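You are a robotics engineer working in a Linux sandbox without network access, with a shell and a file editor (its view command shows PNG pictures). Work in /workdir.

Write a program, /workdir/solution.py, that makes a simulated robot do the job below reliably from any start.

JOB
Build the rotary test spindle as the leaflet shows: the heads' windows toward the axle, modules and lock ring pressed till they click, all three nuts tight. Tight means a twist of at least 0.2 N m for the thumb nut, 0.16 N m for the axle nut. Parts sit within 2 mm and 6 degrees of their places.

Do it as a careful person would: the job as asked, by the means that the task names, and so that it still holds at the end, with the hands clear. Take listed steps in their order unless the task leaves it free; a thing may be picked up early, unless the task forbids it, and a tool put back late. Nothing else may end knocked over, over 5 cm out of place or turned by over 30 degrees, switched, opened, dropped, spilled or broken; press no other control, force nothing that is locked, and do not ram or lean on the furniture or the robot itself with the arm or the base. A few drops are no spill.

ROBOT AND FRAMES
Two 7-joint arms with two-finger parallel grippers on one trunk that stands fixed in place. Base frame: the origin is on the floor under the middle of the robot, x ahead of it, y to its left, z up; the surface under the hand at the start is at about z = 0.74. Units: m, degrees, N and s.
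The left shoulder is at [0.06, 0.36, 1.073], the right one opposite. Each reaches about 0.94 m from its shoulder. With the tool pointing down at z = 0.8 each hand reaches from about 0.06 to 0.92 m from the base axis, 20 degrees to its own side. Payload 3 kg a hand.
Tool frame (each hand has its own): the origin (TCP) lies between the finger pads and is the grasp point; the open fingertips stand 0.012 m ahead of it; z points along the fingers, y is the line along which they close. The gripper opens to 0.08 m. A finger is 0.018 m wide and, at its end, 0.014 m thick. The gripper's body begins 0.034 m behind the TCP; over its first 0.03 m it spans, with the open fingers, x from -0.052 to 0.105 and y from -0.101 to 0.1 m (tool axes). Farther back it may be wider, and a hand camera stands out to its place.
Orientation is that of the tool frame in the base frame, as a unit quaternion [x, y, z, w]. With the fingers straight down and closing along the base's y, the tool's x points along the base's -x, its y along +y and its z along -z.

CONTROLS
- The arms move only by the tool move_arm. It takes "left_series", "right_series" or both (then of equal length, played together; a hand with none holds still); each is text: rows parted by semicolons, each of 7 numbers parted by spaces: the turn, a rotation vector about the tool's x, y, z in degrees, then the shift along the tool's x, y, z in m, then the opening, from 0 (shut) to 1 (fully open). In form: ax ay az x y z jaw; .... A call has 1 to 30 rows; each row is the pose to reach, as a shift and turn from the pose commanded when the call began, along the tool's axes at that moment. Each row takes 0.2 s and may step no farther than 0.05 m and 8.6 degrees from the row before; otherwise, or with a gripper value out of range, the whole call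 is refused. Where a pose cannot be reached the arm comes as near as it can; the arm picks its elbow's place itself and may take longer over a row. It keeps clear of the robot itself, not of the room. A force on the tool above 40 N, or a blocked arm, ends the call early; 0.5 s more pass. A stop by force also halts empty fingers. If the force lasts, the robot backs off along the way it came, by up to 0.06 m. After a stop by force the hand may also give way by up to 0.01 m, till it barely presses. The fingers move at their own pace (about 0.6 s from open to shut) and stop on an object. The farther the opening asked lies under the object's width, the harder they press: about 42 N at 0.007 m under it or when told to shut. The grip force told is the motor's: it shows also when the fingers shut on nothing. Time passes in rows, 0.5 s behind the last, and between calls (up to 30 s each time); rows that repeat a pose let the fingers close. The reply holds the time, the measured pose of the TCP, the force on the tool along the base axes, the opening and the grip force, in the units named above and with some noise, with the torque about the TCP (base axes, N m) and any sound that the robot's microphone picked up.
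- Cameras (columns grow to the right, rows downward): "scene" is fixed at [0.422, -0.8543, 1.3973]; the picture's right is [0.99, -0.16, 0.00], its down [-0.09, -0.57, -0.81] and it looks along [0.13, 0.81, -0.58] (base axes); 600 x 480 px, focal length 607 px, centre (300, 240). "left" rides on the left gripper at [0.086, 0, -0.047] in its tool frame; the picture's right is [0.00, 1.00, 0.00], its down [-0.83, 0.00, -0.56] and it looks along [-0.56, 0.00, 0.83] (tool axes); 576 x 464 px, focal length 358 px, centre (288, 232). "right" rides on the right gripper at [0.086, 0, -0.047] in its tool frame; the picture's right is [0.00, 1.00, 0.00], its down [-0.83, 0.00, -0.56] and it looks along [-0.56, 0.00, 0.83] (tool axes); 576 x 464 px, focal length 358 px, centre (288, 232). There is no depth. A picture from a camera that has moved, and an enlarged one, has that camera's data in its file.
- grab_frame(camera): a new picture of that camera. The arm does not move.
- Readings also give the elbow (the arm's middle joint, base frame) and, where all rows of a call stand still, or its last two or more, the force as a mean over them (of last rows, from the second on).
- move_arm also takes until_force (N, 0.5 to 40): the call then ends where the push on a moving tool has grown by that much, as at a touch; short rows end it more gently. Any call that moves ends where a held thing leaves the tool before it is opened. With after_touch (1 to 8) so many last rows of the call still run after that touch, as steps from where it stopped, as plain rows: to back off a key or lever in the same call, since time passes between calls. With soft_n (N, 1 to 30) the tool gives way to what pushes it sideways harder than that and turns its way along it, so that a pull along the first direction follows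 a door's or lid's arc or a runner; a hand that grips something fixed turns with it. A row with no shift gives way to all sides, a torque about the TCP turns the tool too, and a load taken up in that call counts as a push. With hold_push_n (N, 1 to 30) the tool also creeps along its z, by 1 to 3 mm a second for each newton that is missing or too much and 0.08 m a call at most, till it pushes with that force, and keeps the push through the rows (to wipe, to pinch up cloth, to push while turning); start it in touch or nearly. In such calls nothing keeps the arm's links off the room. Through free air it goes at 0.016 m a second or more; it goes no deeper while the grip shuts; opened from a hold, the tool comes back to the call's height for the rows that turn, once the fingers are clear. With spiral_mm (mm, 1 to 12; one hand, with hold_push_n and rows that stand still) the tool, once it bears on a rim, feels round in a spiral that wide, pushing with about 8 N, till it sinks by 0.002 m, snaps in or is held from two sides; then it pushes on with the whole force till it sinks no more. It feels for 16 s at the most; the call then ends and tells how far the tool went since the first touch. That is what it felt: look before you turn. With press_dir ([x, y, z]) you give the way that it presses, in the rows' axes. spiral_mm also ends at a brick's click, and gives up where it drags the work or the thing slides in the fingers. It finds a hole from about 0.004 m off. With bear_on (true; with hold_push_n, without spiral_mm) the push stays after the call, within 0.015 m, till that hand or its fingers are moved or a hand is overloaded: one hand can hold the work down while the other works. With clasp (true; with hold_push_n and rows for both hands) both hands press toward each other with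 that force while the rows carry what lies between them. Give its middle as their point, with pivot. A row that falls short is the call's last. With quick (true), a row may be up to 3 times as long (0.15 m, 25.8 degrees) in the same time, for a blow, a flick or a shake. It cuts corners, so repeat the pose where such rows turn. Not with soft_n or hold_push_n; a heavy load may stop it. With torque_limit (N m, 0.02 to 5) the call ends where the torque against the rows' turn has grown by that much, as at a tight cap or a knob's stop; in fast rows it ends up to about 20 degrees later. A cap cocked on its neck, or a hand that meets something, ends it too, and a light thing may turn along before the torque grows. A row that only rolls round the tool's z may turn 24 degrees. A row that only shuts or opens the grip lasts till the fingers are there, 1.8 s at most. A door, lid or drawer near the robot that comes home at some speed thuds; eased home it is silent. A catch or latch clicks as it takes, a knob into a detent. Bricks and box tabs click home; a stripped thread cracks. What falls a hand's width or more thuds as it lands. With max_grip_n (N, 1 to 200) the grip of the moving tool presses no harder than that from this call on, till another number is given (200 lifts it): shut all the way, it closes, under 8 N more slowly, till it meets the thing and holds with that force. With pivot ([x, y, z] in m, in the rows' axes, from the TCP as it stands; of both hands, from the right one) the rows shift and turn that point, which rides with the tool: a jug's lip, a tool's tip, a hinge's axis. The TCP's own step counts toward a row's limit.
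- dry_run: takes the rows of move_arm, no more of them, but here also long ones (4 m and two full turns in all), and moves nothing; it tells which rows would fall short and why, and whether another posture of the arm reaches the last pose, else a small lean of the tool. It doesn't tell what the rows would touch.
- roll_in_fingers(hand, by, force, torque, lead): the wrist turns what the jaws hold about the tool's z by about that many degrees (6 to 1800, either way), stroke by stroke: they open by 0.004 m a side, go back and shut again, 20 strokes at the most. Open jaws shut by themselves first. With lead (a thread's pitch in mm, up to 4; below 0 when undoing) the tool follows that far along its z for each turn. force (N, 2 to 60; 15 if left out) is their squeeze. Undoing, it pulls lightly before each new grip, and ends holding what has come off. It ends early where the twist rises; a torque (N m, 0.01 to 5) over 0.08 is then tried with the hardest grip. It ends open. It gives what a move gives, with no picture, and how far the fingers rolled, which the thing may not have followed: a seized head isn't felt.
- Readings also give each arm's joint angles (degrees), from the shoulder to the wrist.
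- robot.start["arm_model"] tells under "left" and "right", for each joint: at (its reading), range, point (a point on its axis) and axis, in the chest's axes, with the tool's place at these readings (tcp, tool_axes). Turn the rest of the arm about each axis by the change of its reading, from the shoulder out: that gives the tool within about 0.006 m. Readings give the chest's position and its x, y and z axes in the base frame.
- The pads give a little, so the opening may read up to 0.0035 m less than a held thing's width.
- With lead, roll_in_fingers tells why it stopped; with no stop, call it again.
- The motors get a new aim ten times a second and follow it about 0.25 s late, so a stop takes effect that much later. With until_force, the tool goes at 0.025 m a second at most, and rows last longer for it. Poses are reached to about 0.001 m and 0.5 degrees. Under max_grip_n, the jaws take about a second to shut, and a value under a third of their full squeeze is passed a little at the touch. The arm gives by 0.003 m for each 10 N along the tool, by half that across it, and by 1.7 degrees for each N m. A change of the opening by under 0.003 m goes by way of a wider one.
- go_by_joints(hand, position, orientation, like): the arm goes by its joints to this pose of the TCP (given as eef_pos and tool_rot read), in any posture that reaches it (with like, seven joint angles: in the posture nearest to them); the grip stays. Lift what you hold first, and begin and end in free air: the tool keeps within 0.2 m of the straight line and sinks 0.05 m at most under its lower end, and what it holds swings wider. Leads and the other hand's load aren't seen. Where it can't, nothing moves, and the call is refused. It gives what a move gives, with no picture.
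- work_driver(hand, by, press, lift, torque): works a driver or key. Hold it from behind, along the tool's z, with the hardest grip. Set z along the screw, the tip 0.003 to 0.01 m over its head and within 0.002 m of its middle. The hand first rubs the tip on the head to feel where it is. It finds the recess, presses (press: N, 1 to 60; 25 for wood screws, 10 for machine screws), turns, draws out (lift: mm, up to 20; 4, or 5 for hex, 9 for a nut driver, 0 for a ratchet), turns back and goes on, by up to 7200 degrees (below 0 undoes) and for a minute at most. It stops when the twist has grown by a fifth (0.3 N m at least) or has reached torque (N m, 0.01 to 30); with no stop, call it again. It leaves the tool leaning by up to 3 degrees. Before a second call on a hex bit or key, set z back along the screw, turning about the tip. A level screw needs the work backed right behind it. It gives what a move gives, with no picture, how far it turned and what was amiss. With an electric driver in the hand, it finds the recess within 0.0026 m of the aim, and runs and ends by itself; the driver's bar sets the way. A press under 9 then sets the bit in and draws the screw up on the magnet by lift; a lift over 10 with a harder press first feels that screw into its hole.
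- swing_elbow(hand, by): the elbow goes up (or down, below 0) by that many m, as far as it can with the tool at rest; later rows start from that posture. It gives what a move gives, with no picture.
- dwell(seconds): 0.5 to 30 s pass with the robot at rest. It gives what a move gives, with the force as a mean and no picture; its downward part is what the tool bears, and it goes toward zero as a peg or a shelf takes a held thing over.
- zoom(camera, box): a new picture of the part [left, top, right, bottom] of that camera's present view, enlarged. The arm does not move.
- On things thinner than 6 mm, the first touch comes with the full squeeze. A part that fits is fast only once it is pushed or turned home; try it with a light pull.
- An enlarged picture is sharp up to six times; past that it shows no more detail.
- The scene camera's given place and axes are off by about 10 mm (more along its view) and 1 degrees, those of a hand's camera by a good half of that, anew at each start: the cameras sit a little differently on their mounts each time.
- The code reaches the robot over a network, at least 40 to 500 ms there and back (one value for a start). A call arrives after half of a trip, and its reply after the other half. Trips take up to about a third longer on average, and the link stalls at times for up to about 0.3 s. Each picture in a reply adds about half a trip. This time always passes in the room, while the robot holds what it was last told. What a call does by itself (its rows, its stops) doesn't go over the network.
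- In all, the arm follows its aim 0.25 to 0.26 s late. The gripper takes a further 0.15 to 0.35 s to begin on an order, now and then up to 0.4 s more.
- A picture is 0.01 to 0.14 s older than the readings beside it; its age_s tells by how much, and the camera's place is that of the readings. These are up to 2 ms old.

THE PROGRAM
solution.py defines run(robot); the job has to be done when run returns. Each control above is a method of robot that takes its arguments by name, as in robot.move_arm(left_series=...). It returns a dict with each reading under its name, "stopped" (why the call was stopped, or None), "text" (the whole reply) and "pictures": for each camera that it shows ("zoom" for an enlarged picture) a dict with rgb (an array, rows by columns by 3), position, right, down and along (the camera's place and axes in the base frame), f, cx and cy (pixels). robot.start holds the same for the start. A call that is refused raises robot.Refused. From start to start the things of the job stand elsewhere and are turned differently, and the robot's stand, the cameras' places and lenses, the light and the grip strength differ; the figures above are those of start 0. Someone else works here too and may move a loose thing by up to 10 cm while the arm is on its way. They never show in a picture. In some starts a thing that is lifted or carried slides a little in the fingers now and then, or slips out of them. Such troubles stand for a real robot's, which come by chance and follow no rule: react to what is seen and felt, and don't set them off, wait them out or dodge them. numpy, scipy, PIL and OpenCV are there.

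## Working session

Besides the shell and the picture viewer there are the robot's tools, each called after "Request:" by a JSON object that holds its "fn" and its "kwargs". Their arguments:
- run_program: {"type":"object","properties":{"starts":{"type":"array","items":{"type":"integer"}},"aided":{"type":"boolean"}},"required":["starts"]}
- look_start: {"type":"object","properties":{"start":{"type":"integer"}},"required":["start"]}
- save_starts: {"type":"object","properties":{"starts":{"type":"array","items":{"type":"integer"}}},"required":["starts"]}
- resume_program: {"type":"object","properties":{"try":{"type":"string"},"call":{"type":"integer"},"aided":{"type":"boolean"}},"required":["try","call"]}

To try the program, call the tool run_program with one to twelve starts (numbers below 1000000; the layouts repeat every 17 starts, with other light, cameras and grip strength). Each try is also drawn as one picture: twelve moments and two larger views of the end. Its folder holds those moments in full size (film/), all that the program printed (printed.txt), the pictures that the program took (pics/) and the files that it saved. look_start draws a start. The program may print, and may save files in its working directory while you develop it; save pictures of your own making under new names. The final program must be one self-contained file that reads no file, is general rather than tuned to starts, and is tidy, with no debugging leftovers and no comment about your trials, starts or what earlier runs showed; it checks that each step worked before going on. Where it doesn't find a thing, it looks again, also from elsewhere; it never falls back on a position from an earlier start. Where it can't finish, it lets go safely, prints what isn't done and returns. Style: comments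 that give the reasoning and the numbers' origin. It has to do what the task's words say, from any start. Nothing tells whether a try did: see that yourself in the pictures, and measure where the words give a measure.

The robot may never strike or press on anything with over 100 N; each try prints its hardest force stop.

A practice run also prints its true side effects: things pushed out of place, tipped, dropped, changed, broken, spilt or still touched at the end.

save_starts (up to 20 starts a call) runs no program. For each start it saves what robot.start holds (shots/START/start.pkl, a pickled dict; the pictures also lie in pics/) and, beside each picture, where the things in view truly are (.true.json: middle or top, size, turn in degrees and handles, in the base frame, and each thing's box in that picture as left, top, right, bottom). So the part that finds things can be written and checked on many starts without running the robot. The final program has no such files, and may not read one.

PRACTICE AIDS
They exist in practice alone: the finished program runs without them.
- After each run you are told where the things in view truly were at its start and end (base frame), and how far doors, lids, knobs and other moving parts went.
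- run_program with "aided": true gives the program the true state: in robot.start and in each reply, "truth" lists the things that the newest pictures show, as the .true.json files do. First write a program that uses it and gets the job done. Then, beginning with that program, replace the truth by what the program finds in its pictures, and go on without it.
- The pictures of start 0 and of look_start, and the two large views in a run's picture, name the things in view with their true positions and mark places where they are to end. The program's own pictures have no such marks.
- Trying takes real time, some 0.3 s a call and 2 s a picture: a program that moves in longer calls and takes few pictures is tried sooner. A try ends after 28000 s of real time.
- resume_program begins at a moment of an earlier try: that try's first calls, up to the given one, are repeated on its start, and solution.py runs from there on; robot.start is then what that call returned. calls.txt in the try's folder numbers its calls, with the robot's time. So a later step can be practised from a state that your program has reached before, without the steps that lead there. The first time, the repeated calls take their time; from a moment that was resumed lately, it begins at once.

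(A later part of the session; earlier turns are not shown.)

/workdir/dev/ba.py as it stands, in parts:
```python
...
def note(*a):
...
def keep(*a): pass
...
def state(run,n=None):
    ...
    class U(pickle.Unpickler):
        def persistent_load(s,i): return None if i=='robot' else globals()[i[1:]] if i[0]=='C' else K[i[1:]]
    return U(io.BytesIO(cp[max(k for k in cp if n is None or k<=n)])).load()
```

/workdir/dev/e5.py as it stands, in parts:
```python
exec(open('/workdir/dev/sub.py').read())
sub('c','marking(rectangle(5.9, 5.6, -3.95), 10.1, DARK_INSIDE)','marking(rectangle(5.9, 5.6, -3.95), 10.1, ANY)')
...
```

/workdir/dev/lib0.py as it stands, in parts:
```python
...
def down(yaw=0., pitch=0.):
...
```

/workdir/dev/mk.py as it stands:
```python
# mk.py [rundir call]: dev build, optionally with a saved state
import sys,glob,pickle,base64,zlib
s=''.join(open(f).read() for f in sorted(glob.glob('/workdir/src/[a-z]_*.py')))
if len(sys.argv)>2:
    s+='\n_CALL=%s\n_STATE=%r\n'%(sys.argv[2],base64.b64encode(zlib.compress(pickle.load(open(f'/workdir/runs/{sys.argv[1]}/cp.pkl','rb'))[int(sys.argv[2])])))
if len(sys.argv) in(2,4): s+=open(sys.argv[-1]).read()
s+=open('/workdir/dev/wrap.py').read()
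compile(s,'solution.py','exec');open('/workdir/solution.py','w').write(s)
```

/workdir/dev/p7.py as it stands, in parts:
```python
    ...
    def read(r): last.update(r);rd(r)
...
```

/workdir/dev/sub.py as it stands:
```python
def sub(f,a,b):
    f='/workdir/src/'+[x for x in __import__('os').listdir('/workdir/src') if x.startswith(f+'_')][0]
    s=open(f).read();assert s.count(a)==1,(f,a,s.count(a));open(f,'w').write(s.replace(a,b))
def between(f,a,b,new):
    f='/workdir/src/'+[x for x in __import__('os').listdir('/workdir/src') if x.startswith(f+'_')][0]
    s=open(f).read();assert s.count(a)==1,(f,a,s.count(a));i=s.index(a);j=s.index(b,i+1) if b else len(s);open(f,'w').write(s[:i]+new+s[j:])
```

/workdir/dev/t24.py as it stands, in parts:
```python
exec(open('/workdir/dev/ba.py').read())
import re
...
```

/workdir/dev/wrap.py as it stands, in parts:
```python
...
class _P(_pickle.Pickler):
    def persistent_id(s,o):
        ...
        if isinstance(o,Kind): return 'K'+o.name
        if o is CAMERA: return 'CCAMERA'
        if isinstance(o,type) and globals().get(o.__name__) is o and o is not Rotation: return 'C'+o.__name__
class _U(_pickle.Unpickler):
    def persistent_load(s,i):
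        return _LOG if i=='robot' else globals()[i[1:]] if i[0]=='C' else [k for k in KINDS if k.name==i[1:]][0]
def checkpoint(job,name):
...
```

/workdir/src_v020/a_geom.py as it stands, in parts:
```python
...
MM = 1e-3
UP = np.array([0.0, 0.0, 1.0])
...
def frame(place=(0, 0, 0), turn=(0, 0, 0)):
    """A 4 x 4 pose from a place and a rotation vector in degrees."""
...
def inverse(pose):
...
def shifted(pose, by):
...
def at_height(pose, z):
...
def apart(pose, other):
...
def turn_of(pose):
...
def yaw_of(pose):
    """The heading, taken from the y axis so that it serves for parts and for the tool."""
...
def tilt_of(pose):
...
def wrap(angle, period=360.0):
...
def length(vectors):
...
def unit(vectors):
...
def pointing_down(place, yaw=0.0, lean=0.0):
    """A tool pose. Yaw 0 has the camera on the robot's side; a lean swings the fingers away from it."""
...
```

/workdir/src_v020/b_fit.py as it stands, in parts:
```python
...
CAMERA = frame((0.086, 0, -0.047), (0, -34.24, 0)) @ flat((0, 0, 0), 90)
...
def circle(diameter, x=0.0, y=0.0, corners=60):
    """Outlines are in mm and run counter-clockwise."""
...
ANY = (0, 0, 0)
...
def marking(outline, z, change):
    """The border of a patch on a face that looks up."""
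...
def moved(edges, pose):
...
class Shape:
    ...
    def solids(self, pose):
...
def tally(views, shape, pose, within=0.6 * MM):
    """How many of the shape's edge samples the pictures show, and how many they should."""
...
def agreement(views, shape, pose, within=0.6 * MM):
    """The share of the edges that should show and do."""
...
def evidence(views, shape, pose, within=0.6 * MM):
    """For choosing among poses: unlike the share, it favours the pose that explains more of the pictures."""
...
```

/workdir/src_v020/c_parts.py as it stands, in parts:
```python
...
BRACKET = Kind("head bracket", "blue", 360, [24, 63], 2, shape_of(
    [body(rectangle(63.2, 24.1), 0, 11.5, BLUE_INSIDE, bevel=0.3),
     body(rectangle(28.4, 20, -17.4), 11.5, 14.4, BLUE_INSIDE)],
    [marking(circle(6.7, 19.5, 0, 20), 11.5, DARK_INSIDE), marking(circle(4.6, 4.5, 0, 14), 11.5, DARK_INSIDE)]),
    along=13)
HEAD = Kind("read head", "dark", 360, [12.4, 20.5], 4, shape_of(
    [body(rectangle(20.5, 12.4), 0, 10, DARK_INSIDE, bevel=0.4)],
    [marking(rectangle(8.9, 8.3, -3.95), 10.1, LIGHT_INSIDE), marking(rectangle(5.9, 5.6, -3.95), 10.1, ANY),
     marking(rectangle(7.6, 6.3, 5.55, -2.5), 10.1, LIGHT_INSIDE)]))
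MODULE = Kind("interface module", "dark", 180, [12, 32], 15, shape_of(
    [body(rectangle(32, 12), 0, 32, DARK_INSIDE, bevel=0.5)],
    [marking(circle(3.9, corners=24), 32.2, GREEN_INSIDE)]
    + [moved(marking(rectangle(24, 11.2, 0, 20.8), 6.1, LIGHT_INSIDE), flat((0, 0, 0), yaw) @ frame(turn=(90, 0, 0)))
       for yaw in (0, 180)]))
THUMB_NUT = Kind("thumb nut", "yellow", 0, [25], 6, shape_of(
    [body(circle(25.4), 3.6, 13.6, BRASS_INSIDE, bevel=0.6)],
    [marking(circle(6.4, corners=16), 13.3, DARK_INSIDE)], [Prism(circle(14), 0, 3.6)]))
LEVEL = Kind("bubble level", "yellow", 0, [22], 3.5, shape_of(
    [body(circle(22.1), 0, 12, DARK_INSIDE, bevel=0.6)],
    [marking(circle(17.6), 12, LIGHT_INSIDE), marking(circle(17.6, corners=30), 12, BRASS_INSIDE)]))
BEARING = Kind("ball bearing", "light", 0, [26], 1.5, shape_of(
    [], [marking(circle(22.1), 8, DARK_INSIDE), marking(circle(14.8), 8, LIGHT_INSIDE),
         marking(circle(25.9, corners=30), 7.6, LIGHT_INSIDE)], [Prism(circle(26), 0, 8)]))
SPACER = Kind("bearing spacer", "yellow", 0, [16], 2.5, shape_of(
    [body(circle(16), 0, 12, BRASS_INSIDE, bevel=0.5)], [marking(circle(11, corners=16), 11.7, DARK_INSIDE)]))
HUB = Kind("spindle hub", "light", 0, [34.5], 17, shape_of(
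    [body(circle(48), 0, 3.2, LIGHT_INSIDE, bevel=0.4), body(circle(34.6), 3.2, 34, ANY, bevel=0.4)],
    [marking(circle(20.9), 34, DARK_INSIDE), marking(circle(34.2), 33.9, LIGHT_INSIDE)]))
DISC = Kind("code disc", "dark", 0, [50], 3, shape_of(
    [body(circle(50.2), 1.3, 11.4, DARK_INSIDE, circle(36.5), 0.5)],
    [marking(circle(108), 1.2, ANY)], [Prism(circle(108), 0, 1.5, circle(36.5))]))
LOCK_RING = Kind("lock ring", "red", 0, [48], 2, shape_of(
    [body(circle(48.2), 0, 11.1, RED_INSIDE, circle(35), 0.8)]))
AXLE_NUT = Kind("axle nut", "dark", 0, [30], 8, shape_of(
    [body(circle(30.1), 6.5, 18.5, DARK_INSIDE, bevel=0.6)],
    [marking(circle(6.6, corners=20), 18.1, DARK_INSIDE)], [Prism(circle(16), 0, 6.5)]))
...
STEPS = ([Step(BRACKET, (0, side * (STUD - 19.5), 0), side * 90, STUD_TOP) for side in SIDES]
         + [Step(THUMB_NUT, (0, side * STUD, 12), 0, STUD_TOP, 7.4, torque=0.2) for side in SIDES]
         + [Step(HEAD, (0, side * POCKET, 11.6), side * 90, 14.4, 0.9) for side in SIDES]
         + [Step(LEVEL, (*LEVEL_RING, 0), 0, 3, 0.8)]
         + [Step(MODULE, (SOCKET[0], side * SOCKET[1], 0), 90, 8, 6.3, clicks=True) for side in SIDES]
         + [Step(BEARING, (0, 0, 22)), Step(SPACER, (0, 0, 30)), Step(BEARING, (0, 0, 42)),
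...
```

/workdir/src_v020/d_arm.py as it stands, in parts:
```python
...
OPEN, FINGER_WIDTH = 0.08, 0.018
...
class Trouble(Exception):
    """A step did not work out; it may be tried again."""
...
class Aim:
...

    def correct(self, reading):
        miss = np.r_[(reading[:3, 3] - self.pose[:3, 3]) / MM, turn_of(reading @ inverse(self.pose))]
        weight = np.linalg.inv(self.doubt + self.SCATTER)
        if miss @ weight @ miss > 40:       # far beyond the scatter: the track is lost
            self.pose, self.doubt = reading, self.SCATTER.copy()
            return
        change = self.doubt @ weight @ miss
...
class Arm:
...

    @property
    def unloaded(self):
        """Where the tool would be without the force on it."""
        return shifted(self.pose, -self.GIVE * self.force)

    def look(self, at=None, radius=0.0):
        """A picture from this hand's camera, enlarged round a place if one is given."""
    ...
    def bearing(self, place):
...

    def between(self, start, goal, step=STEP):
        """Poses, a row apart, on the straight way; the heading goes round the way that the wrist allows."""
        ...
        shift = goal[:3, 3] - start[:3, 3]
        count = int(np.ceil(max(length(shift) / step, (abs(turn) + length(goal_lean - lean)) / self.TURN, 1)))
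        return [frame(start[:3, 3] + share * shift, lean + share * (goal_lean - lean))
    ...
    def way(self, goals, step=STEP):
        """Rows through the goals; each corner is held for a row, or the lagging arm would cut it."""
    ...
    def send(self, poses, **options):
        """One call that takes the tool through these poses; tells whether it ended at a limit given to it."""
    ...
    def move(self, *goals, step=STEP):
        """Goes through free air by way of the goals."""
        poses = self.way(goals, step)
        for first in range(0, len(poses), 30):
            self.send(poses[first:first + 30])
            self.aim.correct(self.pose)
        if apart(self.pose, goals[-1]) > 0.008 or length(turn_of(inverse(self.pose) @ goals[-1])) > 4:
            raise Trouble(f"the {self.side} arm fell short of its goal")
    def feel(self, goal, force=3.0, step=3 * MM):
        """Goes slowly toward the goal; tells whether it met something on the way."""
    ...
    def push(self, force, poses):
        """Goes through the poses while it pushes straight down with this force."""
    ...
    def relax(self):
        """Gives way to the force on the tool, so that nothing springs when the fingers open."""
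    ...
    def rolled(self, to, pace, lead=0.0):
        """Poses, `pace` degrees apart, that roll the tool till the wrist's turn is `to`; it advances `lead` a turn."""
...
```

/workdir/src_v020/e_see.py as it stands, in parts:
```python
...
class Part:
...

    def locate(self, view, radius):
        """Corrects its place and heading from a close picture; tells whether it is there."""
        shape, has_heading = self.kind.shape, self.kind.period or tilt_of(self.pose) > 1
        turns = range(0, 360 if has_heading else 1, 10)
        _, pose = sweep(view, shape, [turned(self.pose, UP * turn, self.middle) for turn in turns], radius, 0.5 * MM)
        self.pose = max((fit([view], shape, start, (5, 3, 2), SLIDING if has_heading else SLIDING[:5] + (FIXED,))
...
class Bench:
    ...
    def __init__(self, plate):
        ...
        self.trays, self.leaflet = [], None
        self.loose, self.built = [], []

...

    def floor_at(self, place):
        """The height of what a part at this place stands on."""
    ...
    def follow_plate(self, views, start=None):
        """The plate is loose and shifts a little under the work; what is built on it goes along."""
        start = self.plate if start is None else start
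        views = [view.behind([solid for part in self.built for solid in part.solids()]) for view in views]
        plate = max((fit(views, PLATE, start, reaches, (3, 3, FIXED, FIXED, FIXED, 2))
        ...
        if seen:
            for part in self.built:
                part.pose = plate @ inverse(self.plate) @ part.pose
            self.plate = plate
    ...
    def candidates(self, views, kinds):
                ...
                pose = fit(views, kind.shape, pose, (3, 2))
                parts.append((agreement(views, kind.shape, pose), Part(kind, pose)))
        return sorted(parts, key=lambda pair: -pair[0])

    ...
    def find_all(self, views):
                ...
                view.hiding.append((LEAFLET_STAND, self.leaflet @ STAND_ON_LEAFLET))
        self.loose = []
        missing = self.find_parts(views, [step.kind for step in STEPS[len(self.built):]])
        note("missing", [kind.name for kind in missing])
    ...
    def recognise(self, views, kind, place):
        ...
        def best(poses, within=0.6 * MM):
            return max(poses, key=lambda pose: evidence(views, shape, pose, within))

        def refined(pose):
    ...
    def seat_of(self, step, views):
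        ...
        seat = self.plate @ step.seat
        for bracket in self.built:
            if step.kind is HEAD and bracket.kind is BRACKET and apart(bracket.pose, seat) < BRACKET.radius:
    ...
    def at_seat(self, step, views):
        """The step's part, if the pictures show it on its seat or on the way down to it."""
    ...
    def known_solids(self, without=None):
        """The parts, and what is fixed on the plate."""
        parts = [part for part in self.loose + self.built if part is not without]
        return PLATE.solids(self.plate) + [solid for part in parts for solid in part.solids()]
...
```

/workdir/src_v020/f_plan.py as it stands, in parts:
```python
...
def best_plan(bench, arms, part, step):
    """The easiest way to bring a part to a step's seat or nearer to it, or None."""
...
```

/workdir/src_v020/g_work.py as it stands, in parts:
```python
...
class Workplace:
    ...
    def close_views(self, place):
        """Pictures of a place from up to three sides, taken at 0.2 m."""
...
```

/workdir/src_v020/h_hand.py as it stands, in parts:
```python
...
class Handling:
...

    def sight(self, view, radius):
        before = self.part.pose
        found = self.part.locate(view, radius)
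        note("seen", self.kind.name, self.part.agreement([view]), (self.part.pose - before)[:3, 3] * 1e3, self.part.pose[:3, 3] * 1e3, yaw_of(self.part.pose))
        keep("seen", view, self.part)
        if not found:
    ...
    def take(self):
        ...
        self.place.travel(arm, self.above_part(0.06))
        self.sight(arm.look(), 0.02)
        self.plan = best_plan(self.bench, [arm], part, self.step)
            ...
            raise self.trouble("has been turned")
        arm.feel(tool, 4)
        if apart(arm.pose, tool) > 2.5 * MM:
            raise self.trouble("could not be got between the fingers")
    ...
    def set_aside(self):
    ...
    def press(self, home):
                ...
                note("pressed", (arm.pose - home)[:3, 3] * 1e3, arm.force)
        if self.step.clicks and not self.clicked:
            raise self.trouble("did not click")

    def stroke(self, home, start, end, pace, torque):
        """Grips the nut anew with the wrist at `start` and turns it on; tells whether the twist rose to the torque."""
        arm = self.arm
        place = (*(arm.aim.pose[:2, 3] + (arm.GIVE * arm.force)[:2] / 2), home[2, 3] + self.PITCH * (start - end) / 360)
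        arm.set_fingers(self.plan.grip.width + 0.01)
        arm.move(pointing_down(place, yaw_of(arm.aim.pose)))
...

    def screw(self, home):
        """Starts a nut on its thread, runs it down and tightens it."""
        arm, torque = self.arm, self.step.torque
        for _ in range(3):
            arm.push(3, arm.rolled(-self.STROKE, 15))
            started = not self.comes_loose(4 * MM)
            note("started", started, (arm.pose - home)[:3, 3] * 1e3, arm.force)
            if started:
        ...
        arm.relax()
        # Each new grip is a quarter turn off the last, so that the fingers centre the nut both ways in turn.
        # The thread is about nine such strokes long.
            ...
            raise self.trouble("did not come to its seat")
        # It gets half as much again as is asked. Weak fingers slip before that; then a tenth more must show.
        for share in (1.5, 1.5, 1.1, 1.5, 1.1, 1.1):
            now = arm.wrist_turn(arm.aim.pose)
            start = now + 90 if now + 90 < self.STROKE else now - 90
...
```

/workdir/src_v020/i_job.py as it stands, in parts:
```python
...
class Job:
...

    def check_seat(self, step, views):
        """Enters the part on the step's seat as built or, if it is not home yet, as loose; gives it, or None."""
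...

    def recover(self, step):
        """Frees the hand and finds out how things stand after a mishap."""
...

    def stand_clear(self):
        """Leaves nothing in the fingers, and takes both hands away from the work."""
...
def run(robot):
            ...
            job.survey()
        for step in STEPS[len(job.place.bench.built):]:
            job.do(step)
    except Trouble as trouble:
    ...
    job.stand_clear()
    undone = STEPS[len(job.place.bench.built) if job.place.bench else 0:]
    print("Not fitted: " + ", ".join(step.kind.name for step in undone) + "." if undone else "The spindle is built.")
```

```bash
cd /workdir && cat > /tmp/e.py <<'E'
exec(open('/workdir/dev/sub.py').read())
# --- arm
sub('d','''    def correct(self, reading):
        miss = np.r_[(reading[:3, 3] - self.pose[:3, 3]) / MM, turn_of(reading @ inverse(self.pose))]
        weight = np.linalg.inv(self.doubt + self.SCATTER)
        if miss @ weight @ miss > 40:       # far beyond the scatter: the track is lost
            self.pose, self.doubt = reading, self.SCATTER.copy()
''','''    def correct(self, reading, travelled=0.0):
        """After a long way the reading's place scatters up to three times as much."""
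        scatter = self.SCATTER * ([min(1 + travelled / 0.1, 3) ** 2] * 3 + [1] * 3)
        miss = np.r_[(reading[:3, 3] - self.pose[:3, 3]) / MM, turn_of(reading @ inverse(self.pose))]
        weight = np.linalg.inv(self.doubt + scatter)
        if miss @ weight @ miss > 40:       # far beyond the scatter: the track is lost
            self.pose, self.doubt = reading, scatter
''')
sub('d','def between(self, start, goal, step=STEP):','def between(self, start, goal, step=STEP, at_least=1):')
sub('d','length(goal_lean - lean)) / self.TURN, 1)))','length(goal_lean - lean)) / self.TURN, at_least)))')
sub('d','''        poses = self.way(goals, step)
        for first in range(0, len(poses), 30):
            self.send(poses[first:first + 30])
            self.aim.correct(self.pose)
        if apart(self.pose, goals[-1]) > 0.008 or''','''        poses = [self.aim.pose] + self.way(goals, step)
        # The faster it comes, the farther off its aim it sticks; so the last row is split up to slow it down.
        while apart(*poses[-2:]) > 5 * MM:
            poses[-1:] = self.between(*poses[-2:], at_least=3)[1:]
        for first in range(1, len(poses), 30):
            self.send(poses[first:first + 30])
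        self.aim.correct(self.pose, apart(poses[0], poses[-1]))
        if apart(self.pose, goals[-1]) > 0.012 or''')
# --- parts
sub('c','''"yellow", 0, [22], 3.5,''','''"yellow", 0, [22], 5,''')
sub('c','''    [marking(circle(108), 1.2, ANY)], [Prism''','''    [marking(circle(108), 1.2, ANY), moved(marking(circle(108), 0, ANY), frame(turn=(180, 0, 0)))],
    [Prism''')
# --- seeing
sub('e','''    def locate(self, view, radius):
        """Corrects its place and heading from a close picture; tells whether it is there."""
        shape, has_heading = self.kind.shape, self.kind.period or tilt_of(self.pose) > 1
        turns = range(0, 360 if has_heading else 1, 10)
''','''    def locate(self, view, radius, any_heading):
        """Corrects its place and heading from a close picture; tells whether it is there."""
        shape, has_heading = self.kind.shape, self.kind.period or tilt_of(self.pose) > 1
        turns = range(0, 360 if has_heading and any_heading else 1, 10)
''')
sub('e','''                parts.append((agreement(views, kind.shape, pose), Part(kind, pose)))
''','''                # A few edges may fit by chance, as at a picture's border, so there have to be many.
                hits, expected = tally(views, kind.shape, pose)
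                parts.append((hits / (expected + 60), Part(kind, pose)))
''')
sub('e','''            return max(poses, key=lambda pose: evidence(views, shape, pose, within))
''','''            """Of poses that fit about as well, the more upright is the likelier."""
            return max(poses, key=lambda pose: evidence(views, shape, pose, within) + 20 * pose[2, 2])
''')
# --- handling
sub('h','''    def sight(self, view, radius):
        before = self.part.pose
        found = self.part.locate(view, radius)
        note("seen", self.kind.name, self.part.agreement([view]), (self.part.pose - before)[:3, 3] * 1e3, self.part.pose[:3, 3] * 1e3, yaw_of(self.part.pose))
''','''    def sight(self, view, radius, any_heading=False):
        before = self.part.pose  # DEV
        found = self.part.locate(view, radius, any_heading)
        note("seen", self.kind.name, self.part.agreement([view]), (self.part.pose - before)[:3, 3] * 1e3, self.part.pose[:3, 3] * 1e3, yaw_of(self.part.pose))
''')
sub('h','self.sight(arm.look(), 0.02)','self.sight(arm.look(), 0.02, any_heading=True)')
sub('h','''        arm.feel(tool, 4)
        if apart''','''        for _ in range(3):
            if apart(arm.pose, tool) > 1.3 * MM:
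                arm.feel(tool, 4)
        if apart''')
sub('h','''        # It gets half as much again as is asked. Weak fingers slip before that; then a tenth more must show.
        for share in (1.5, 1.5, 1.1, 1.5, 1.1, 1.1):
''','''        # It gets half as much again as is asked. Weak fingers slip before that, though each try
        # takes it a little farther; in the end no less than the asked twist must show.
        for share in [1.5] * 4 + [1.1] * 6 + [1.0] * 3:
''')
E
python3 /tmp/e.py && python3 dev/t24.py 020 ring disc | grep recogn
```

```text
020_start16 679 3 # recognised lock ring [ 443.576 -199.656  745.65 ] 0.0 44.1113816330018 0.9018087855297158
020_start16 725 3 # recognised lock ring [ 443.28  -234.332  745.65 ] 0.0 -100.07727789124039 0.9168831168831169
020_start16 771 3 # recognised lock ring [ 447.23 -262.66  745.65] 8.537736462515939e-07 -141.2620894514096 0.9246753246753247
020_start9 637 3 # recognised code disc [ 621.711 -308.862  749.7  ] 0.0 27.670614314164354 0.7308970099667774
020_start9 672 3 # recognised code disc [ 621.642 -309.086  749.7  ] 0.0 -80.06845114912885 0.7308970099667774
020_start9 721 3 # recognised code disc [ 621.596 -309.107  749.7  ] 0.0 30.22419751717895 0.8052805280528053
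```

```bash
cd /workdir && cat > /tmp/e.py <<'E'
exec(open('/workdir/dev/sub.py').read())
sub('h','''        if self.step.clicks and not self.clicked:
            raise self.trouble("did not click")
''','''        # One that latched at an earlier attempt clicks no more; it is down, and stands a light pull.
        if self.step.clicks and not self.clicked and (self.height(home) > MM or arm.relax() or self.comes_loose(4 * MM)):
            raise self.trouble("did not click")
''')
between('h','''        # One that latched at an earlier''','''    def stroke(''','''        if self.step.clicks and not self.clicked:
            # One that has latched at an earlier attempt clicks no more, but it is down and stands a pull.
            down = self.height(home) < MM
            arm.relax()
            if not down or self.comes_loose(4 * MM):
                raise self.trouble("did not click")

''')
between('h','''    def screw(self, home):''','''        # Each new grip is a quarter''','''    def start_thread(self):
        """Turns a nut on under a light push, till it stands a pull."""
        arm = self.arm
        for _ in range(3):
            arm.push(3, arm.rolled(-self.STROKE, 15))
            if not self.comes_loose(4 * MM):
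                note("started", True, np.zeros(3))
                return
            note("started", False, np.zeros(3))
            arm.push(3, arm.rolled(self.STROKE, 15))
        raise self.trouble("did not take the thread")

    def screw(self, home):
        """Runs a nut down its thread and tightens it."""
        arm, torque = self.arm, self.step.torque
        if self.height(home) > self.step.caught / 2:
            self.start_thread()
        arm.relax()
''')
# built: step -> part
sub('e','self.loose, self.built = [], []','''self.loose = []
        self.built = {}     # the part on each finished step's seat''')
sub('e','''    def floor_at(self, place):''','''    @property
    def undone(self):
        return [step for step in STEPS if step not in self.built]

    def floor_at(self, place):''')
sub('e','solid for part in self.built for solid in part.solids()]) for view','solid for part in self.built.values() for solid in part.solids()]) for view')
sub('e','            for part in self.built:\n','            for part in self.built.values():\n')
sub('e','[step.kind for step in STEPS[len(self.built):]]','[step.kind for step in self.undone]')
sub('e','for bracket in self.built:','for bracket in self.built.values():')
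sub('e','self.loose + self.built if','[*self.loose, *self.built.values()] if')
between('i','''    def check_seat(''','''    def stand_clear''','''    def look_at_seat(self, step, views):
        """The part that the pictures show on the step's seat, or None, and whether it is all the way down."""
        bench = self.place.bench
        bench.follow_plate(views)
        part = bench.at_seat(step, views)
        keep("built", views[0], part)
        return part, bool(part) and (part.pose - bench.plate @ step.seat)[2, 3] < 1.7 * MM

    def check_seat(self, step, glance=None):
        """Enters the part on the step's seat as built or, if it is not home yet, as loose; tells whether one is there.

        A single picture can confirm that all is well; anything else is decided from several sides.
        """
        bench = self.place.bench
        part, down = self.look_at_seat(step, [glance]) if glance else (None, False)
        if not down:
            part, down = self.look_at_seat(step, self.place.close_views((bench.plate @ step.seat)[:3, 3]))
        if down and (self.handling.fast or not (step.clicks or step.torque)):
            seat = bench.plate @ step.seat
            part.pose = at_height(part.pose, seat[2, 3]) if part.kind is HEAD else seat
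            bench.built[step] = part
        elif part:
            bench.loose.append(part)
        return bool(part)

    def check_unfastened(self, near):
        """The heads and the level only stand in shallow pockets; what falls near them may knock them out."""
        bench = self.place.bench
        covered = [HEAD] if any(step.kind is DISC for step in bench.built) else []
        for step, part in list(bench.built.items()):
            if step.kind in {HEAD, LEVEL} - set(covered) and length((part.middle - near)[:2]) < 0.06:
                del bench.built[step]
                self.check_seat(step)

    def recover(self, step):
        """Frees the hand and finds out how things stand after a mishap."""
        place, handling = self.place, self.handling
        last_seen = seat = (place.bench.plate @ step.seat)[:3, 3]
        if handling:
            if handling.held is not None:
                handling.part.pose = handling.arm.pose @ handling.held
            last_seen = handling.part.middle
            place.bench.loose = [part for part in place.bench.loose if part is not handling.part]
            handling.arm.mishaps.append(handling.arm.aim.pose)
            handling.back_off()
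            if handling.part not in place.bench.loose and length((last_seen - seat)[:2]) < 0.03:
                if self.check_seat(step):
                    return
        place.survey_again(step.kind, last_seen)

    def do(self, step):
        bench, trouble = self.place.bench, None
        for arm in self.place.arms:
            arm.mishaps = []
        for _ in range(self.ATTEMPTS):
            try:
                if trouble:
                    self.recover(step)
                self.handling = trouble = None
                checkpoint(self, step.kind.name)
                if step not in bench.built:
                    self.handling = Handling(self.place, step, self.choose(step))
                    if self.handling.build_in() and not self.check_seat(step, self.handling.arm.look()):
                        raise self.handling.trouble("does not show on its seat")
                if step in bench.built:
                    return
            except Trouble as mishap:
                trouble = mishap
                note("TROUBLE", trouble)
                print(f"Trying again, as {trouble}.")
        raise trouble or Trouble(f"the {step.kind.name} could not be gripped for fitting")

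''')
between('i','''    def check_unfastened''','''    def recover''','')
sub('i','''        for step in STEPS[len(job.place.bench.built):]:
''','''        for step in job.place.bench.undone:
''')
sub('i','undone = STEPS[len(job.place.bench.built) if job.place.bench else 0:]','undone = job.place.bench.undone if job.place.bench else STEPS')
s=open('/workdir/dev/wrap.py').read()
s=s.replace("        if o is CAMERA: return 'CCAMERA'","        if isinstance(o,Step): return 'S%d'%STEPS.index(o)\n        if o is CAMERA: return 'CCAMERA'").replace("return _LOG if i=='robot' else","return _LOG if i=='robot' else STEPS[int(i[1:])] if i[0]=='S' else")
open('/workdir/dev/wrap.py','w').write(s)
s=open('/workdir/dev/ba.py').read()
s=s.replace("return None if i=='robot' else","return None if i=='robot' else STEPS[int(i[1:])] if i[0]=='S' else").replace("    return U(io.BytesIO(cp[max(k for k in cp if n is None or k<=n)])).load()","    d=U(io.BytesIO(cp[max(k for k in cp if n is None or k<=n)])).load();b=d['place'].bench\n    if isinstance(b.built,list): b.built=dict(zip(STEPS,b.built))\n    return d")
open('/workdir/dev/ba.py','w').write(s)
E
python3 /tmp/e.py
cat > dev/p8.py <<'E'

def run(robot):
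    job=Job(robot);job.survey();place=job.place;bench=place.bench
    rng=np.random.default_rng(int(robot.start['left_eef_pos'][0]*1e4))
    kinds=[HEAD,MODULE,THUMB_NUT,BRACKET,LEVEL,SPACER,AXLE_NUT,HUB,BEARING,LOCK_RING,DISC]
    w=np.array([3,3,2,2,2,2,2,1.5,1,1,1.]);kinds=[kinds[i] for i in rng.choice(11,5,False,w/w.sum())]
    for kind in kinds:
        step=[s for s in STEPS if s.kind is kind][0]
        try:
            checkpoint(job,'DROP '+kind.name)
            h=job.handling=Handling(place,step,job.choose(step));arm=h.arm
            h.take();h.comes_loose()
            others=[p.pose for p in bench.loose if p.kind is kind]
            seat=(bench.plate@step.seat)[:3,3];p=arm.pose[:3,3];way=unit((seat-p)*[1,1,0])
            at=p+(seat-p)*rng.uniform(0.1,0.9);at[0]=min(at[0],0.66);at[2]=bench.z+0.09+kind.tips
            h.carry(pointing_down(at,arm.bearing(at)-45*arm.sign,rng.choice([-42,-35,28])))
            arm.opening=min(OPEN,arm.width+0.02)
            arm.send([shifted(arm.aim.pose,way*0.008*i+UP*0.001*i) for i in range(1,6)])
            h.part.pose=arm.pose@h.held;h.held=None
        except Trouble as t:
            note('TROUBLE probe',t);job.recover(step);continue
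        trouble=True
        for arm in place.arms: arm.mishaps=[]
        for _ in range(8):
            try:
                if trouble: job.recover(step)
                job.handling=trouble=None
                checkpoint(job,kind.name)
                parts=[p for p in bench.loose if p.kind is kind and all(apart(p.pose,o)>0.005 for o in others)]
                if not parts: raise Trouble('none found')
                plan=best_plan(bench,place.arms,parts[0],step)
                if not plan: raise Trouble('no plan')
                h=job.handling=Handling(place,step,plan)
                if plan.put:
                    h.take();ok=h.measure_hold();h.comes_loose();h.set_aside();print(kind.name,'ok',ok,_,end='; ');break
                h.take();h.comes_loose();h.set_aside()
            except Trouble as t:
                trouble=t;note('TROUBLE',t)
        else: print(kind.name,'FAILED',end='; ')
    job.stand_clear()
E
python3 dev/mk.py dev/p8.py
```

```text
(no output)
```

Request:
{"fn": "run_program", "kwargs": {"starts": [0,1,3,4,9,16]}}

```text
start 0: the program ran to its end; ended at 2067 s after 853 calls; force stops 1, the hardest at 40 N; side effects: none; picture: runs/023_start0/film.png
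truly, at the start (base frame, m): head bracket middle [0.412, 0.232, 0.747], turned 21.0 degrees; read head middle [0.662, 0.191, 0.749], turned -97.0 degrees; ball bearing middle [0.516, -0.366, 0.744], turned -91.0 degrees; head bracket middle [0.681, 0.15, 0.751], turned 7.0 degrees; read head middle [0.794, -0.125, 0.745], turned 145.0 degrees; ball bearing middle [0.545, 0.033, 0.744], turned -45.0 degrees; bubble level middle [0.707, 0.206, 0.75], turned -179.0 degrees; bearing spacer middle [0.689, -0.244, 0.75], turned 21.0 degrees; spindle hub middle [0.617, -0.283, 0.761], turned -90.0 degrees; code disc middle [0.705, -0.36, 0.75], turned -90.0 degrees; thumb nut middle [0.792, 0.083, 0.747], turned 0.0 degrees; interface module middle [0.596, 0.253, 0.76], turned -63.0 degrees; thumb nut middle [0.837, 0.354, 0.747], turned 75.0 degrees; interface module middle [0.837, 0.279, 0.756], turned -4.0 degrees; lock ring middle [0.827, -0.29, 0.745], turned 12.0 degrees; axle nut middle [0.454, -0.226, 0.749], turned -35.0 degrees
truly, at the end (base frame, m): read head middle [0.662, 0.191, 0.749], turned -97.0 degrees; ball bearing middle [0.516, -0.366, 0.744], turned -91.0 degrees; head bracket middle [0.681, 0.15, 0.751], turned 6.0 degrees; read head middle [0.794, -0.125, 0.745], turned 145.0 degrees; ball bearing middle [0.545, 0.033, 0.744], turned -45.0 degrees; bubble level middle [0.7, 0.306, 0.75], turned -164.0 degrees; bearing spacer middle [0.52, -0.06, 0.746], turned 93.0 degrees; spindle hub middle [0.598, -0.324, 0.761], turned 40.0 degrees; code disc middle [0.705, -0.36, 0.75], turned -90.0 degrees; thumb nut middle [0.792, 0.083, 0.747], turned 0.0 degrees; interface module middle [0.642, 0.107, 0.746], turned -91.0 degrees; thumb nut middle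 [0.837, 0.354, 0.747], turned 75.0 degrees; interface module middle [0.837, 0.279, 0.756], turned -4.0 degrees; lock ring middle [0.827, -0.29, 0.745], turned 12.0 degrees; axle nut middle [0.47, 0.001, 0.749], turned -37.0 degrees; kitting tray middle [0.675, -0.305, 0.744], turned -90.0 degrees
Looking again, as stopped in row 7 (left hand): the force on the tool passed its limit at 40 N (the readings are from after the stop); the commanded pose is now the measured one.
bearing spacer ok True 1; interface module FAILED; axle nut ok True 2; spindle hub FAILED;

start 1: the program ran to its end; ended at 2437 s after 975 calls; force stops 0; side effects: none; picture: runs/023_start1/film.png
truly, at the start (base frame, m): head bracket middle [0.463, 0.154, 0.747], turned 172.0 degrees; read head middle [0.458, 0.223, 0.745], turned 29.0 degrees; ball bearing middle [0.657, -0.205, 0.748], turned 83.0 degrees; head bracket middle [0.807, 0.361, 0.747], turned 155.0 degrees; read head middle [0.766, 0.008, 0.745], turned 159.0 degrees; ball bearing middle [0.455, -0.013, 0.744], turned 72.0 degrees; bubble level middle [0.566, 0.18, 0.75], turned -171.0 degrees; bearing spacer middle [0.543, -0.107, 0.746], turned -78.0 degrees; spindle hub middle [0.456, 0.065, 0.757], turned 135.0 degrees; code disc middle [0.602, -0.366, 0.75], turned -114.0 degrees; thumb nut middle [0.59, 0.351, 0.751], turned 18.0 degrees; interface module middle [0.65, 0.242, 0.76], turned 16.0 degrees; thumb nut middle [0.752, 0.113, 0.747], turned -60.0 degrees; interface module middle [0.368, 0.111, 0.756], turned -159.0 degrees; lock ring middle [0.532, -0.273, 0.749], turned -155.0 degrees; axle nut middle [0.622, -0.272, 0.753], turned 138.0 degrees
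truly, at the end (base frame, m): head bracket middle [0.445, -0.12, 0.747], turned 90.0 degrees; read head middle [0.446, 0.149, 0.745], turned 120.0 degrees; ball bearing middle [0.657, -0.205, 0.748], turned 83.0 degrees; head bracket middle [0.807, 0.361, 0.747], turned 155.0 degrees; read head middle [0.766, 0.008, 0.745], turned 159.0 degrees; ball bearing middle [0.455, -0.013, 0.744], turned 72.0 degrees; bubble level middle [0.572, 0.185, 0.75], turned -176.0 degrees; bearing spacer middle [0.543, -0.107, 0.746], turned -78.0 degrees; spindle hub middle [0.509, 0.154, 0.76], turned -159.0 degrees; code disc middle [0.602, -0.366, 0.75], turned -114.0 degrees; thumb nut middle [0.59, 0.351, 0.751], turned 18.0 degrees; interface module middle [0.65, 0.242, 0.76], turned 16.0 degrees; thumb nut middle [0.752, 0.113, 0.747], turned -60.0 degrees; interface module middle [0.431, -0.423, 0.756], turned -85.0 degrees; lock ring middle [0.532, -0.273, 0.749], turned -155.0 degrees; axle nut middle [0.421, -0.239, 0.749], turned 142.0 degrees
head bracket ok True 1; spindle hub FAILED; read head ok True 5; interface module FAILED;

start 3: the program ran to its end; ended at 718 s after 337 calls; force stops 0; side effects: none; picture: runs/023_start3/film.png
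truly, at the start (base frame, m): head bracket middle [0.434, 0.433, 0.747], turned 91.0 degrees; read head middle [0.615, 0.382, 0.749], turned 149.0 degrees; ball bearing middle [0.446, -0.203, 0.744], turned -179.0 degrees; head bracket middle [0.418, 0.203, 0.747], turned -91.0 degrees; read head middle [0.788, -0.064, 0.745], turned -156.0 degrees; ball bearing middle [0.492, -0.14, 0.744], turned -44.0 degrees; bubble level middle [0.494, 0.158, 0.746], turned -133.0 degrees; bearing spacer middle [0.758, -0.138, 0.75], turned -143.0 degrees; spindle hub middle [0.915, -0.258, 0.757], turned 110.0 degrees; code disc middle [0.648, -0.263, 0.75], turned 108.0 degrees; thumb nut middle [0.507, -0.006, 0.747], turned 8.0 degrees; interface module middle [0.731, 0.2, 0.76], turned 169.0 degrees; thumb nut middle [0.665, 0.307, 0.751], turned 63.0 degrees; interface module middle [0.802, 0.492, 0.756], turned 167.0 degrees; lock ring middle [0.43, -0.293, 0.745], turned -147.0 degrees; axle nut middle [0.442, -0.021, 0.749], turned 170.0 degrees
truly, at the end (base frame, m): head bracket middle [0.42, 0.091, 0.747], turned 90.0 degrees; read head middle [0.495, 0.24, 0.745], turned 120.0 degrees; ball bearing middle [0.42, -0.18, 0.744], turned 168.0 degrees; head bracket middle [0.418, 0.203, 0.747], turned -91.0 degrees; read head middle [0.788, -0.064, 0.745], turned -156.0 degrees; ball bearing middle [0.492, -0.14, 0.744], turned -41.0 degrees; bubble level middle [0.494, 0.158, 0.746], turned -133.0 degrees; bearing spacer middle [0.758, -0.138, 0.75], turned -143.0 degrees; spindle hub middle [0.915, -0.258, 0.757], turned 110.0 degrees; code disc middle [0.649, -0.236, 0.75], turned 111.0 degrees; thumb nut middle [0.52, 0.06, 0.747], turned 8.0 degrees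; interface module middle [0.731, 0.2, 0.76], turned 169.0 degrees; thumb nut middle [0.665, 0.307, 0.751], turned 63.0 degrees; interface module middle [0.802, 0.492, 0.756], turned 167.0 degrees; lock ring middle [0.43, -0.293, 0.745], turned -147.0 degrees; axle nut middle [0.442, -0.021, 0.749], turned 170.0 degrees
thumb nut ok True 0; head bracket ok True 1; read head ok True 0; ball bearing ok True 0;

start 4: the program ran to its end; ended at 2347 s after 949 calls; force stops 0; side effects: none; picture: runs/023_start4/film.png
truly, at the start (base frame, m): head bracket middle [0.454, -0.011, 0.747], turned -156.0 degrees; read head middle [0.684, 0.145, 0.749], turned 144.0 degrees; ball bearing middle [0.5, -0.141, 0.744], turned 112.0 degrees; head bracket middle [0.44, 0.133, 0.747], turned -97.0 degrees; read head middle [0.816, 0.04, 0.745], turned 94.0 degrees; ball bearing middle [0.825, -0.434, 0.744], turned -5.0 degrees; bubble level middle [0.51, -0.081, 0.746], turned -27.0 degrees; bearing spacer middle [0.67, -0.343, 0.75], turned -174.0 degrees; spindle hub middle [0.471, -0.235, 0.757], turned 23.0 degrees; code disc middle [0.705, -0.46, 0.75], turned -90.0 degrees; thumb nut middle [0.882, 0.272, 0.747], turned 106.0 degrees; interface module middle [0.685, 0.246, 0.76], turned -151.0 degrees; thumb nut middle [0.539, -0.015, 0.747], turned -118.0 degrees; interface module middle [0.817, 0.214, 0.756], turned 152.0 degrees; lock ring middle [0.456, -0.351, 0.745], turned -64.0 degrees; axle nut middle [0.447, -0.494, 0.749], turned -76.0 degrees
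truly, at the end (base frame, m): head bracket middle [0.454, -0.011, 0.747], turned -156.0 degrees; read head middle [0.674, 0.009, 0.745], turned -98.0 degrees; ball bearing middle [0.5, -0.141, 0.744], turned 112.0 degrees; head bracket middle [0.44, 0.133, 0.747], turned -97.0 degrees; read head middle [0.816, 0.04, 0.745], turned 94.0 degrees; ball bearing middle [0.825, -0.434, 0.744], turned -5.0 degrees; bubble level middle [0.421, -0.119, 0.746], turned 49.0 degrees; bearing spacer middle [0.679, -0.332, 0.75], turned -168.0 degrees; spindle hub middle [0.471, -0.235, 0.757], turned 23.0 degrees; code disc middle [0.513, 0.092, 0.746], turned -52.0 degrees; thumb nut middle [0.882, 0.272, 0.747], turned 106.0 degrees; interface module middle [0.685, 0.246, 0.76], turned -151.0 degrees; thumb nut middle [0.539, -0.015, 0.747], turned -118.0 degrees; interface module middle [0.817, 0.214, 0.756], turned 152.0 degrees; lock ring middle [0.52, 0.092, 0.758], turned -74.0 degrees; axle nut middle [0.421, -0.18, 0.749], turned -10.0 degrees
read head FAILED; bubble level ok True 0; code disc FAILED; lock ring FAILED; axle nut ok True 1;

start 9: the program ran to its end; ended at 822 s after 387 calls; force stops 0; side effects: none; picture: runs/023_start9/film.png
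truly, at the start (base frame, m): head bracket middle [0.764, 0.441, 0.747], turned -20.0 degrees; read head middle [0.775, 0.36, 0.745], turned 173.0 degrees; ball bearing middle [0.465, -0.344, 0.744], turned 155.0 degrees; head bracket middle [0.623, 0.308, 0.751], turned 117.0 degrees; read head middle [0.455, 0.065, 0.745], turned 125.0 degrees; ball bearing middle [0.426, -0.164, 0.744], turned 135.0 degrees; bubble level middle [0.68, -0.115, 0.746], turned 55.0 degrees; bearing spacer middle [0.696, -0.205, 0.75], turned -169.0 degrees; spindle hub middle [0.439, -0.074, 0.757], turned -123.0 degrees; code disc middle [0.622, -0.309, 0.75], turned 22.0 degrees; thumb nut middle [0.759, 0.061, 0.747], turned -119.0 degrees; interface module middle [0.549, 0.307, 0.76], turned -101.0 degrees; thumb nut middle [0.45, 0.262, 0.747], turned 122.0 degrees; interface module middle [0.772, 0.145, 0.756], turned 154.0 degrees; lock ring middle [0.357, -0.081, 0.745], turned 15.0 degrees; axle nut middle [0.72, -0.03, 0.749], turned -100.0 degrees
truly, at the end (base frame, m): head bracket middle [0.764, 0.441, 0.747], turned -20.0 degrees; read head middle [0.775, 0.36, 0.745], turned 173.0 degrees; ball bearing middle [0.465, -0.344, 0.744], turned 155.0 degrees; head bracket middle [0.469, 0.0, 0.747], turned 90.0 degrees; read head middle [0.471, 0.09, 0.745], turned 90.0 degrees; bubble level middle [0.68, -0.115, 0.746], turned 55.0 degrees; bearing spacer middle [0.47, -0.24, 0.746], turned -104.0 degrees; spindle hub middle [0.439, -0.074, 0.757], turned -123.0 degrees; code disc middle [0.622, -0.309, 0.75], turned 22.0 degrees; thumb nut middle [0.759, 0.061, 0.747], turned -119.0 degrees; interface module middle [0.419, 0.21, 0.756], turned -60.0 degrees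; thumb nut middle [0.45, 0.262, 0.747], turned 122.0 degrees; axle nut middle [0.446, 0.151, 0.749], turned -56.0 degrees; kitting tray middle [0.625, 0.315, 0.744], turned -90.0 degrees; kitting tray middle [0.644, -0.264, 0.744], turned -89.0 degrees
interface module ok True 2; bearing spacer ok True 0; head bracket ok True 1; read head ok True 0;

start 16: the program ran to its end; ended at 3000 s after 1168 calls; force stops 0; side effects: none; picture: runs/023_start16/film.png
truly, at the start (base frame, m): head bracket middle [0.473, 0.046, 0.747], turned 110.0 degrees; read head middle [0.715, -0.153, 0.745], turned -37.0 degrees; ball bearing middle [0.459, -0.475, 0.744], turned 105.0 degrees; head bracket middle [0.402, 0.095, 0.747], turned 104.0 degrees; read head middle [0.696, 0.321, 0.749], turned 25.0 degrees; ball bearing middle [0.663, -0.546, 0.744], turned -33.0 degrees; bubble level middle [0.65, 0.273, 0.75], turned 50.0 degrees; bearing spacer middle [0.716, -0.268, 0.75], turned 45.0 degrees; code disc middle [0.645, -0.379, 0.75], turned -19.0 degrees; thumb nut middle [0.813, 0.375, 0.747], turned -170.0 degrees; interface module middle [0.565, 0.299, 0.76], turned 13.0 degrees; thumb nut middle [0.666, 0.187, 0.751], turned -65.0 degrees; interface module middle [0.588, 0.222, 0.76], turned -61.0 degrees; lock ring middle [0.444, -0.2, 0.745], turned -96.0 degrees; axle nut middle [0.781, -0.359, 0.749], turned -127.0 degrees; kitting tray middle [0.645, 0.211, 0.744], turned -92.0 degrees
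truly, at the end (base frame, m): head bracket middle [0.473, 0.046, 0.747], turned 110.0 degrees; read head middle [0.47, -0.091, 0.745], turned 93.0 degrees; ball bearing middle [0.459, -0.475, 0.744], turned 105.0 degrees; head bracket middle [0.402, 0.095, 0.747], turned 104.0 degrees; read head middle [0.696, 0.321, 0.749], turned 25.0 degrees; ball bearing middle [0.663, -0.546, 0.744], turned -33.0 degrees; bubble level middle [0.42, -0.033, 0.746], turned 10.0 degrees; bearing spacer middle [0.716, -0.268, 0.75], turned 45.0 degrees; spindle hub middle [0.444, -0.096, 0.76], turned -49.0 degrees; code disc middle [0.613, -0.229, 0.754], turned -1.0 degrees; thumb nut middle [0.813, 0.375, 0.747], turned -170.0 degrees; interface module middle [0.565, 0.299, 0.76], turned 13.0 degrees; thumb nut middle [0.666, 0.187, 0.751], turned -65.0 degrees; interface module middle [0.471, 0.18, 0.756], turned -60.0 degrees; lock ring middle [0.444, -0.2, 0.745], turned -96.0 degrees; axle nut middle [0.781, -0.359, 0.749], turned -127.0 degrees
read head ok True 1; code disc FAILED; interface module ok True 2; spindle hub FAILED;
```

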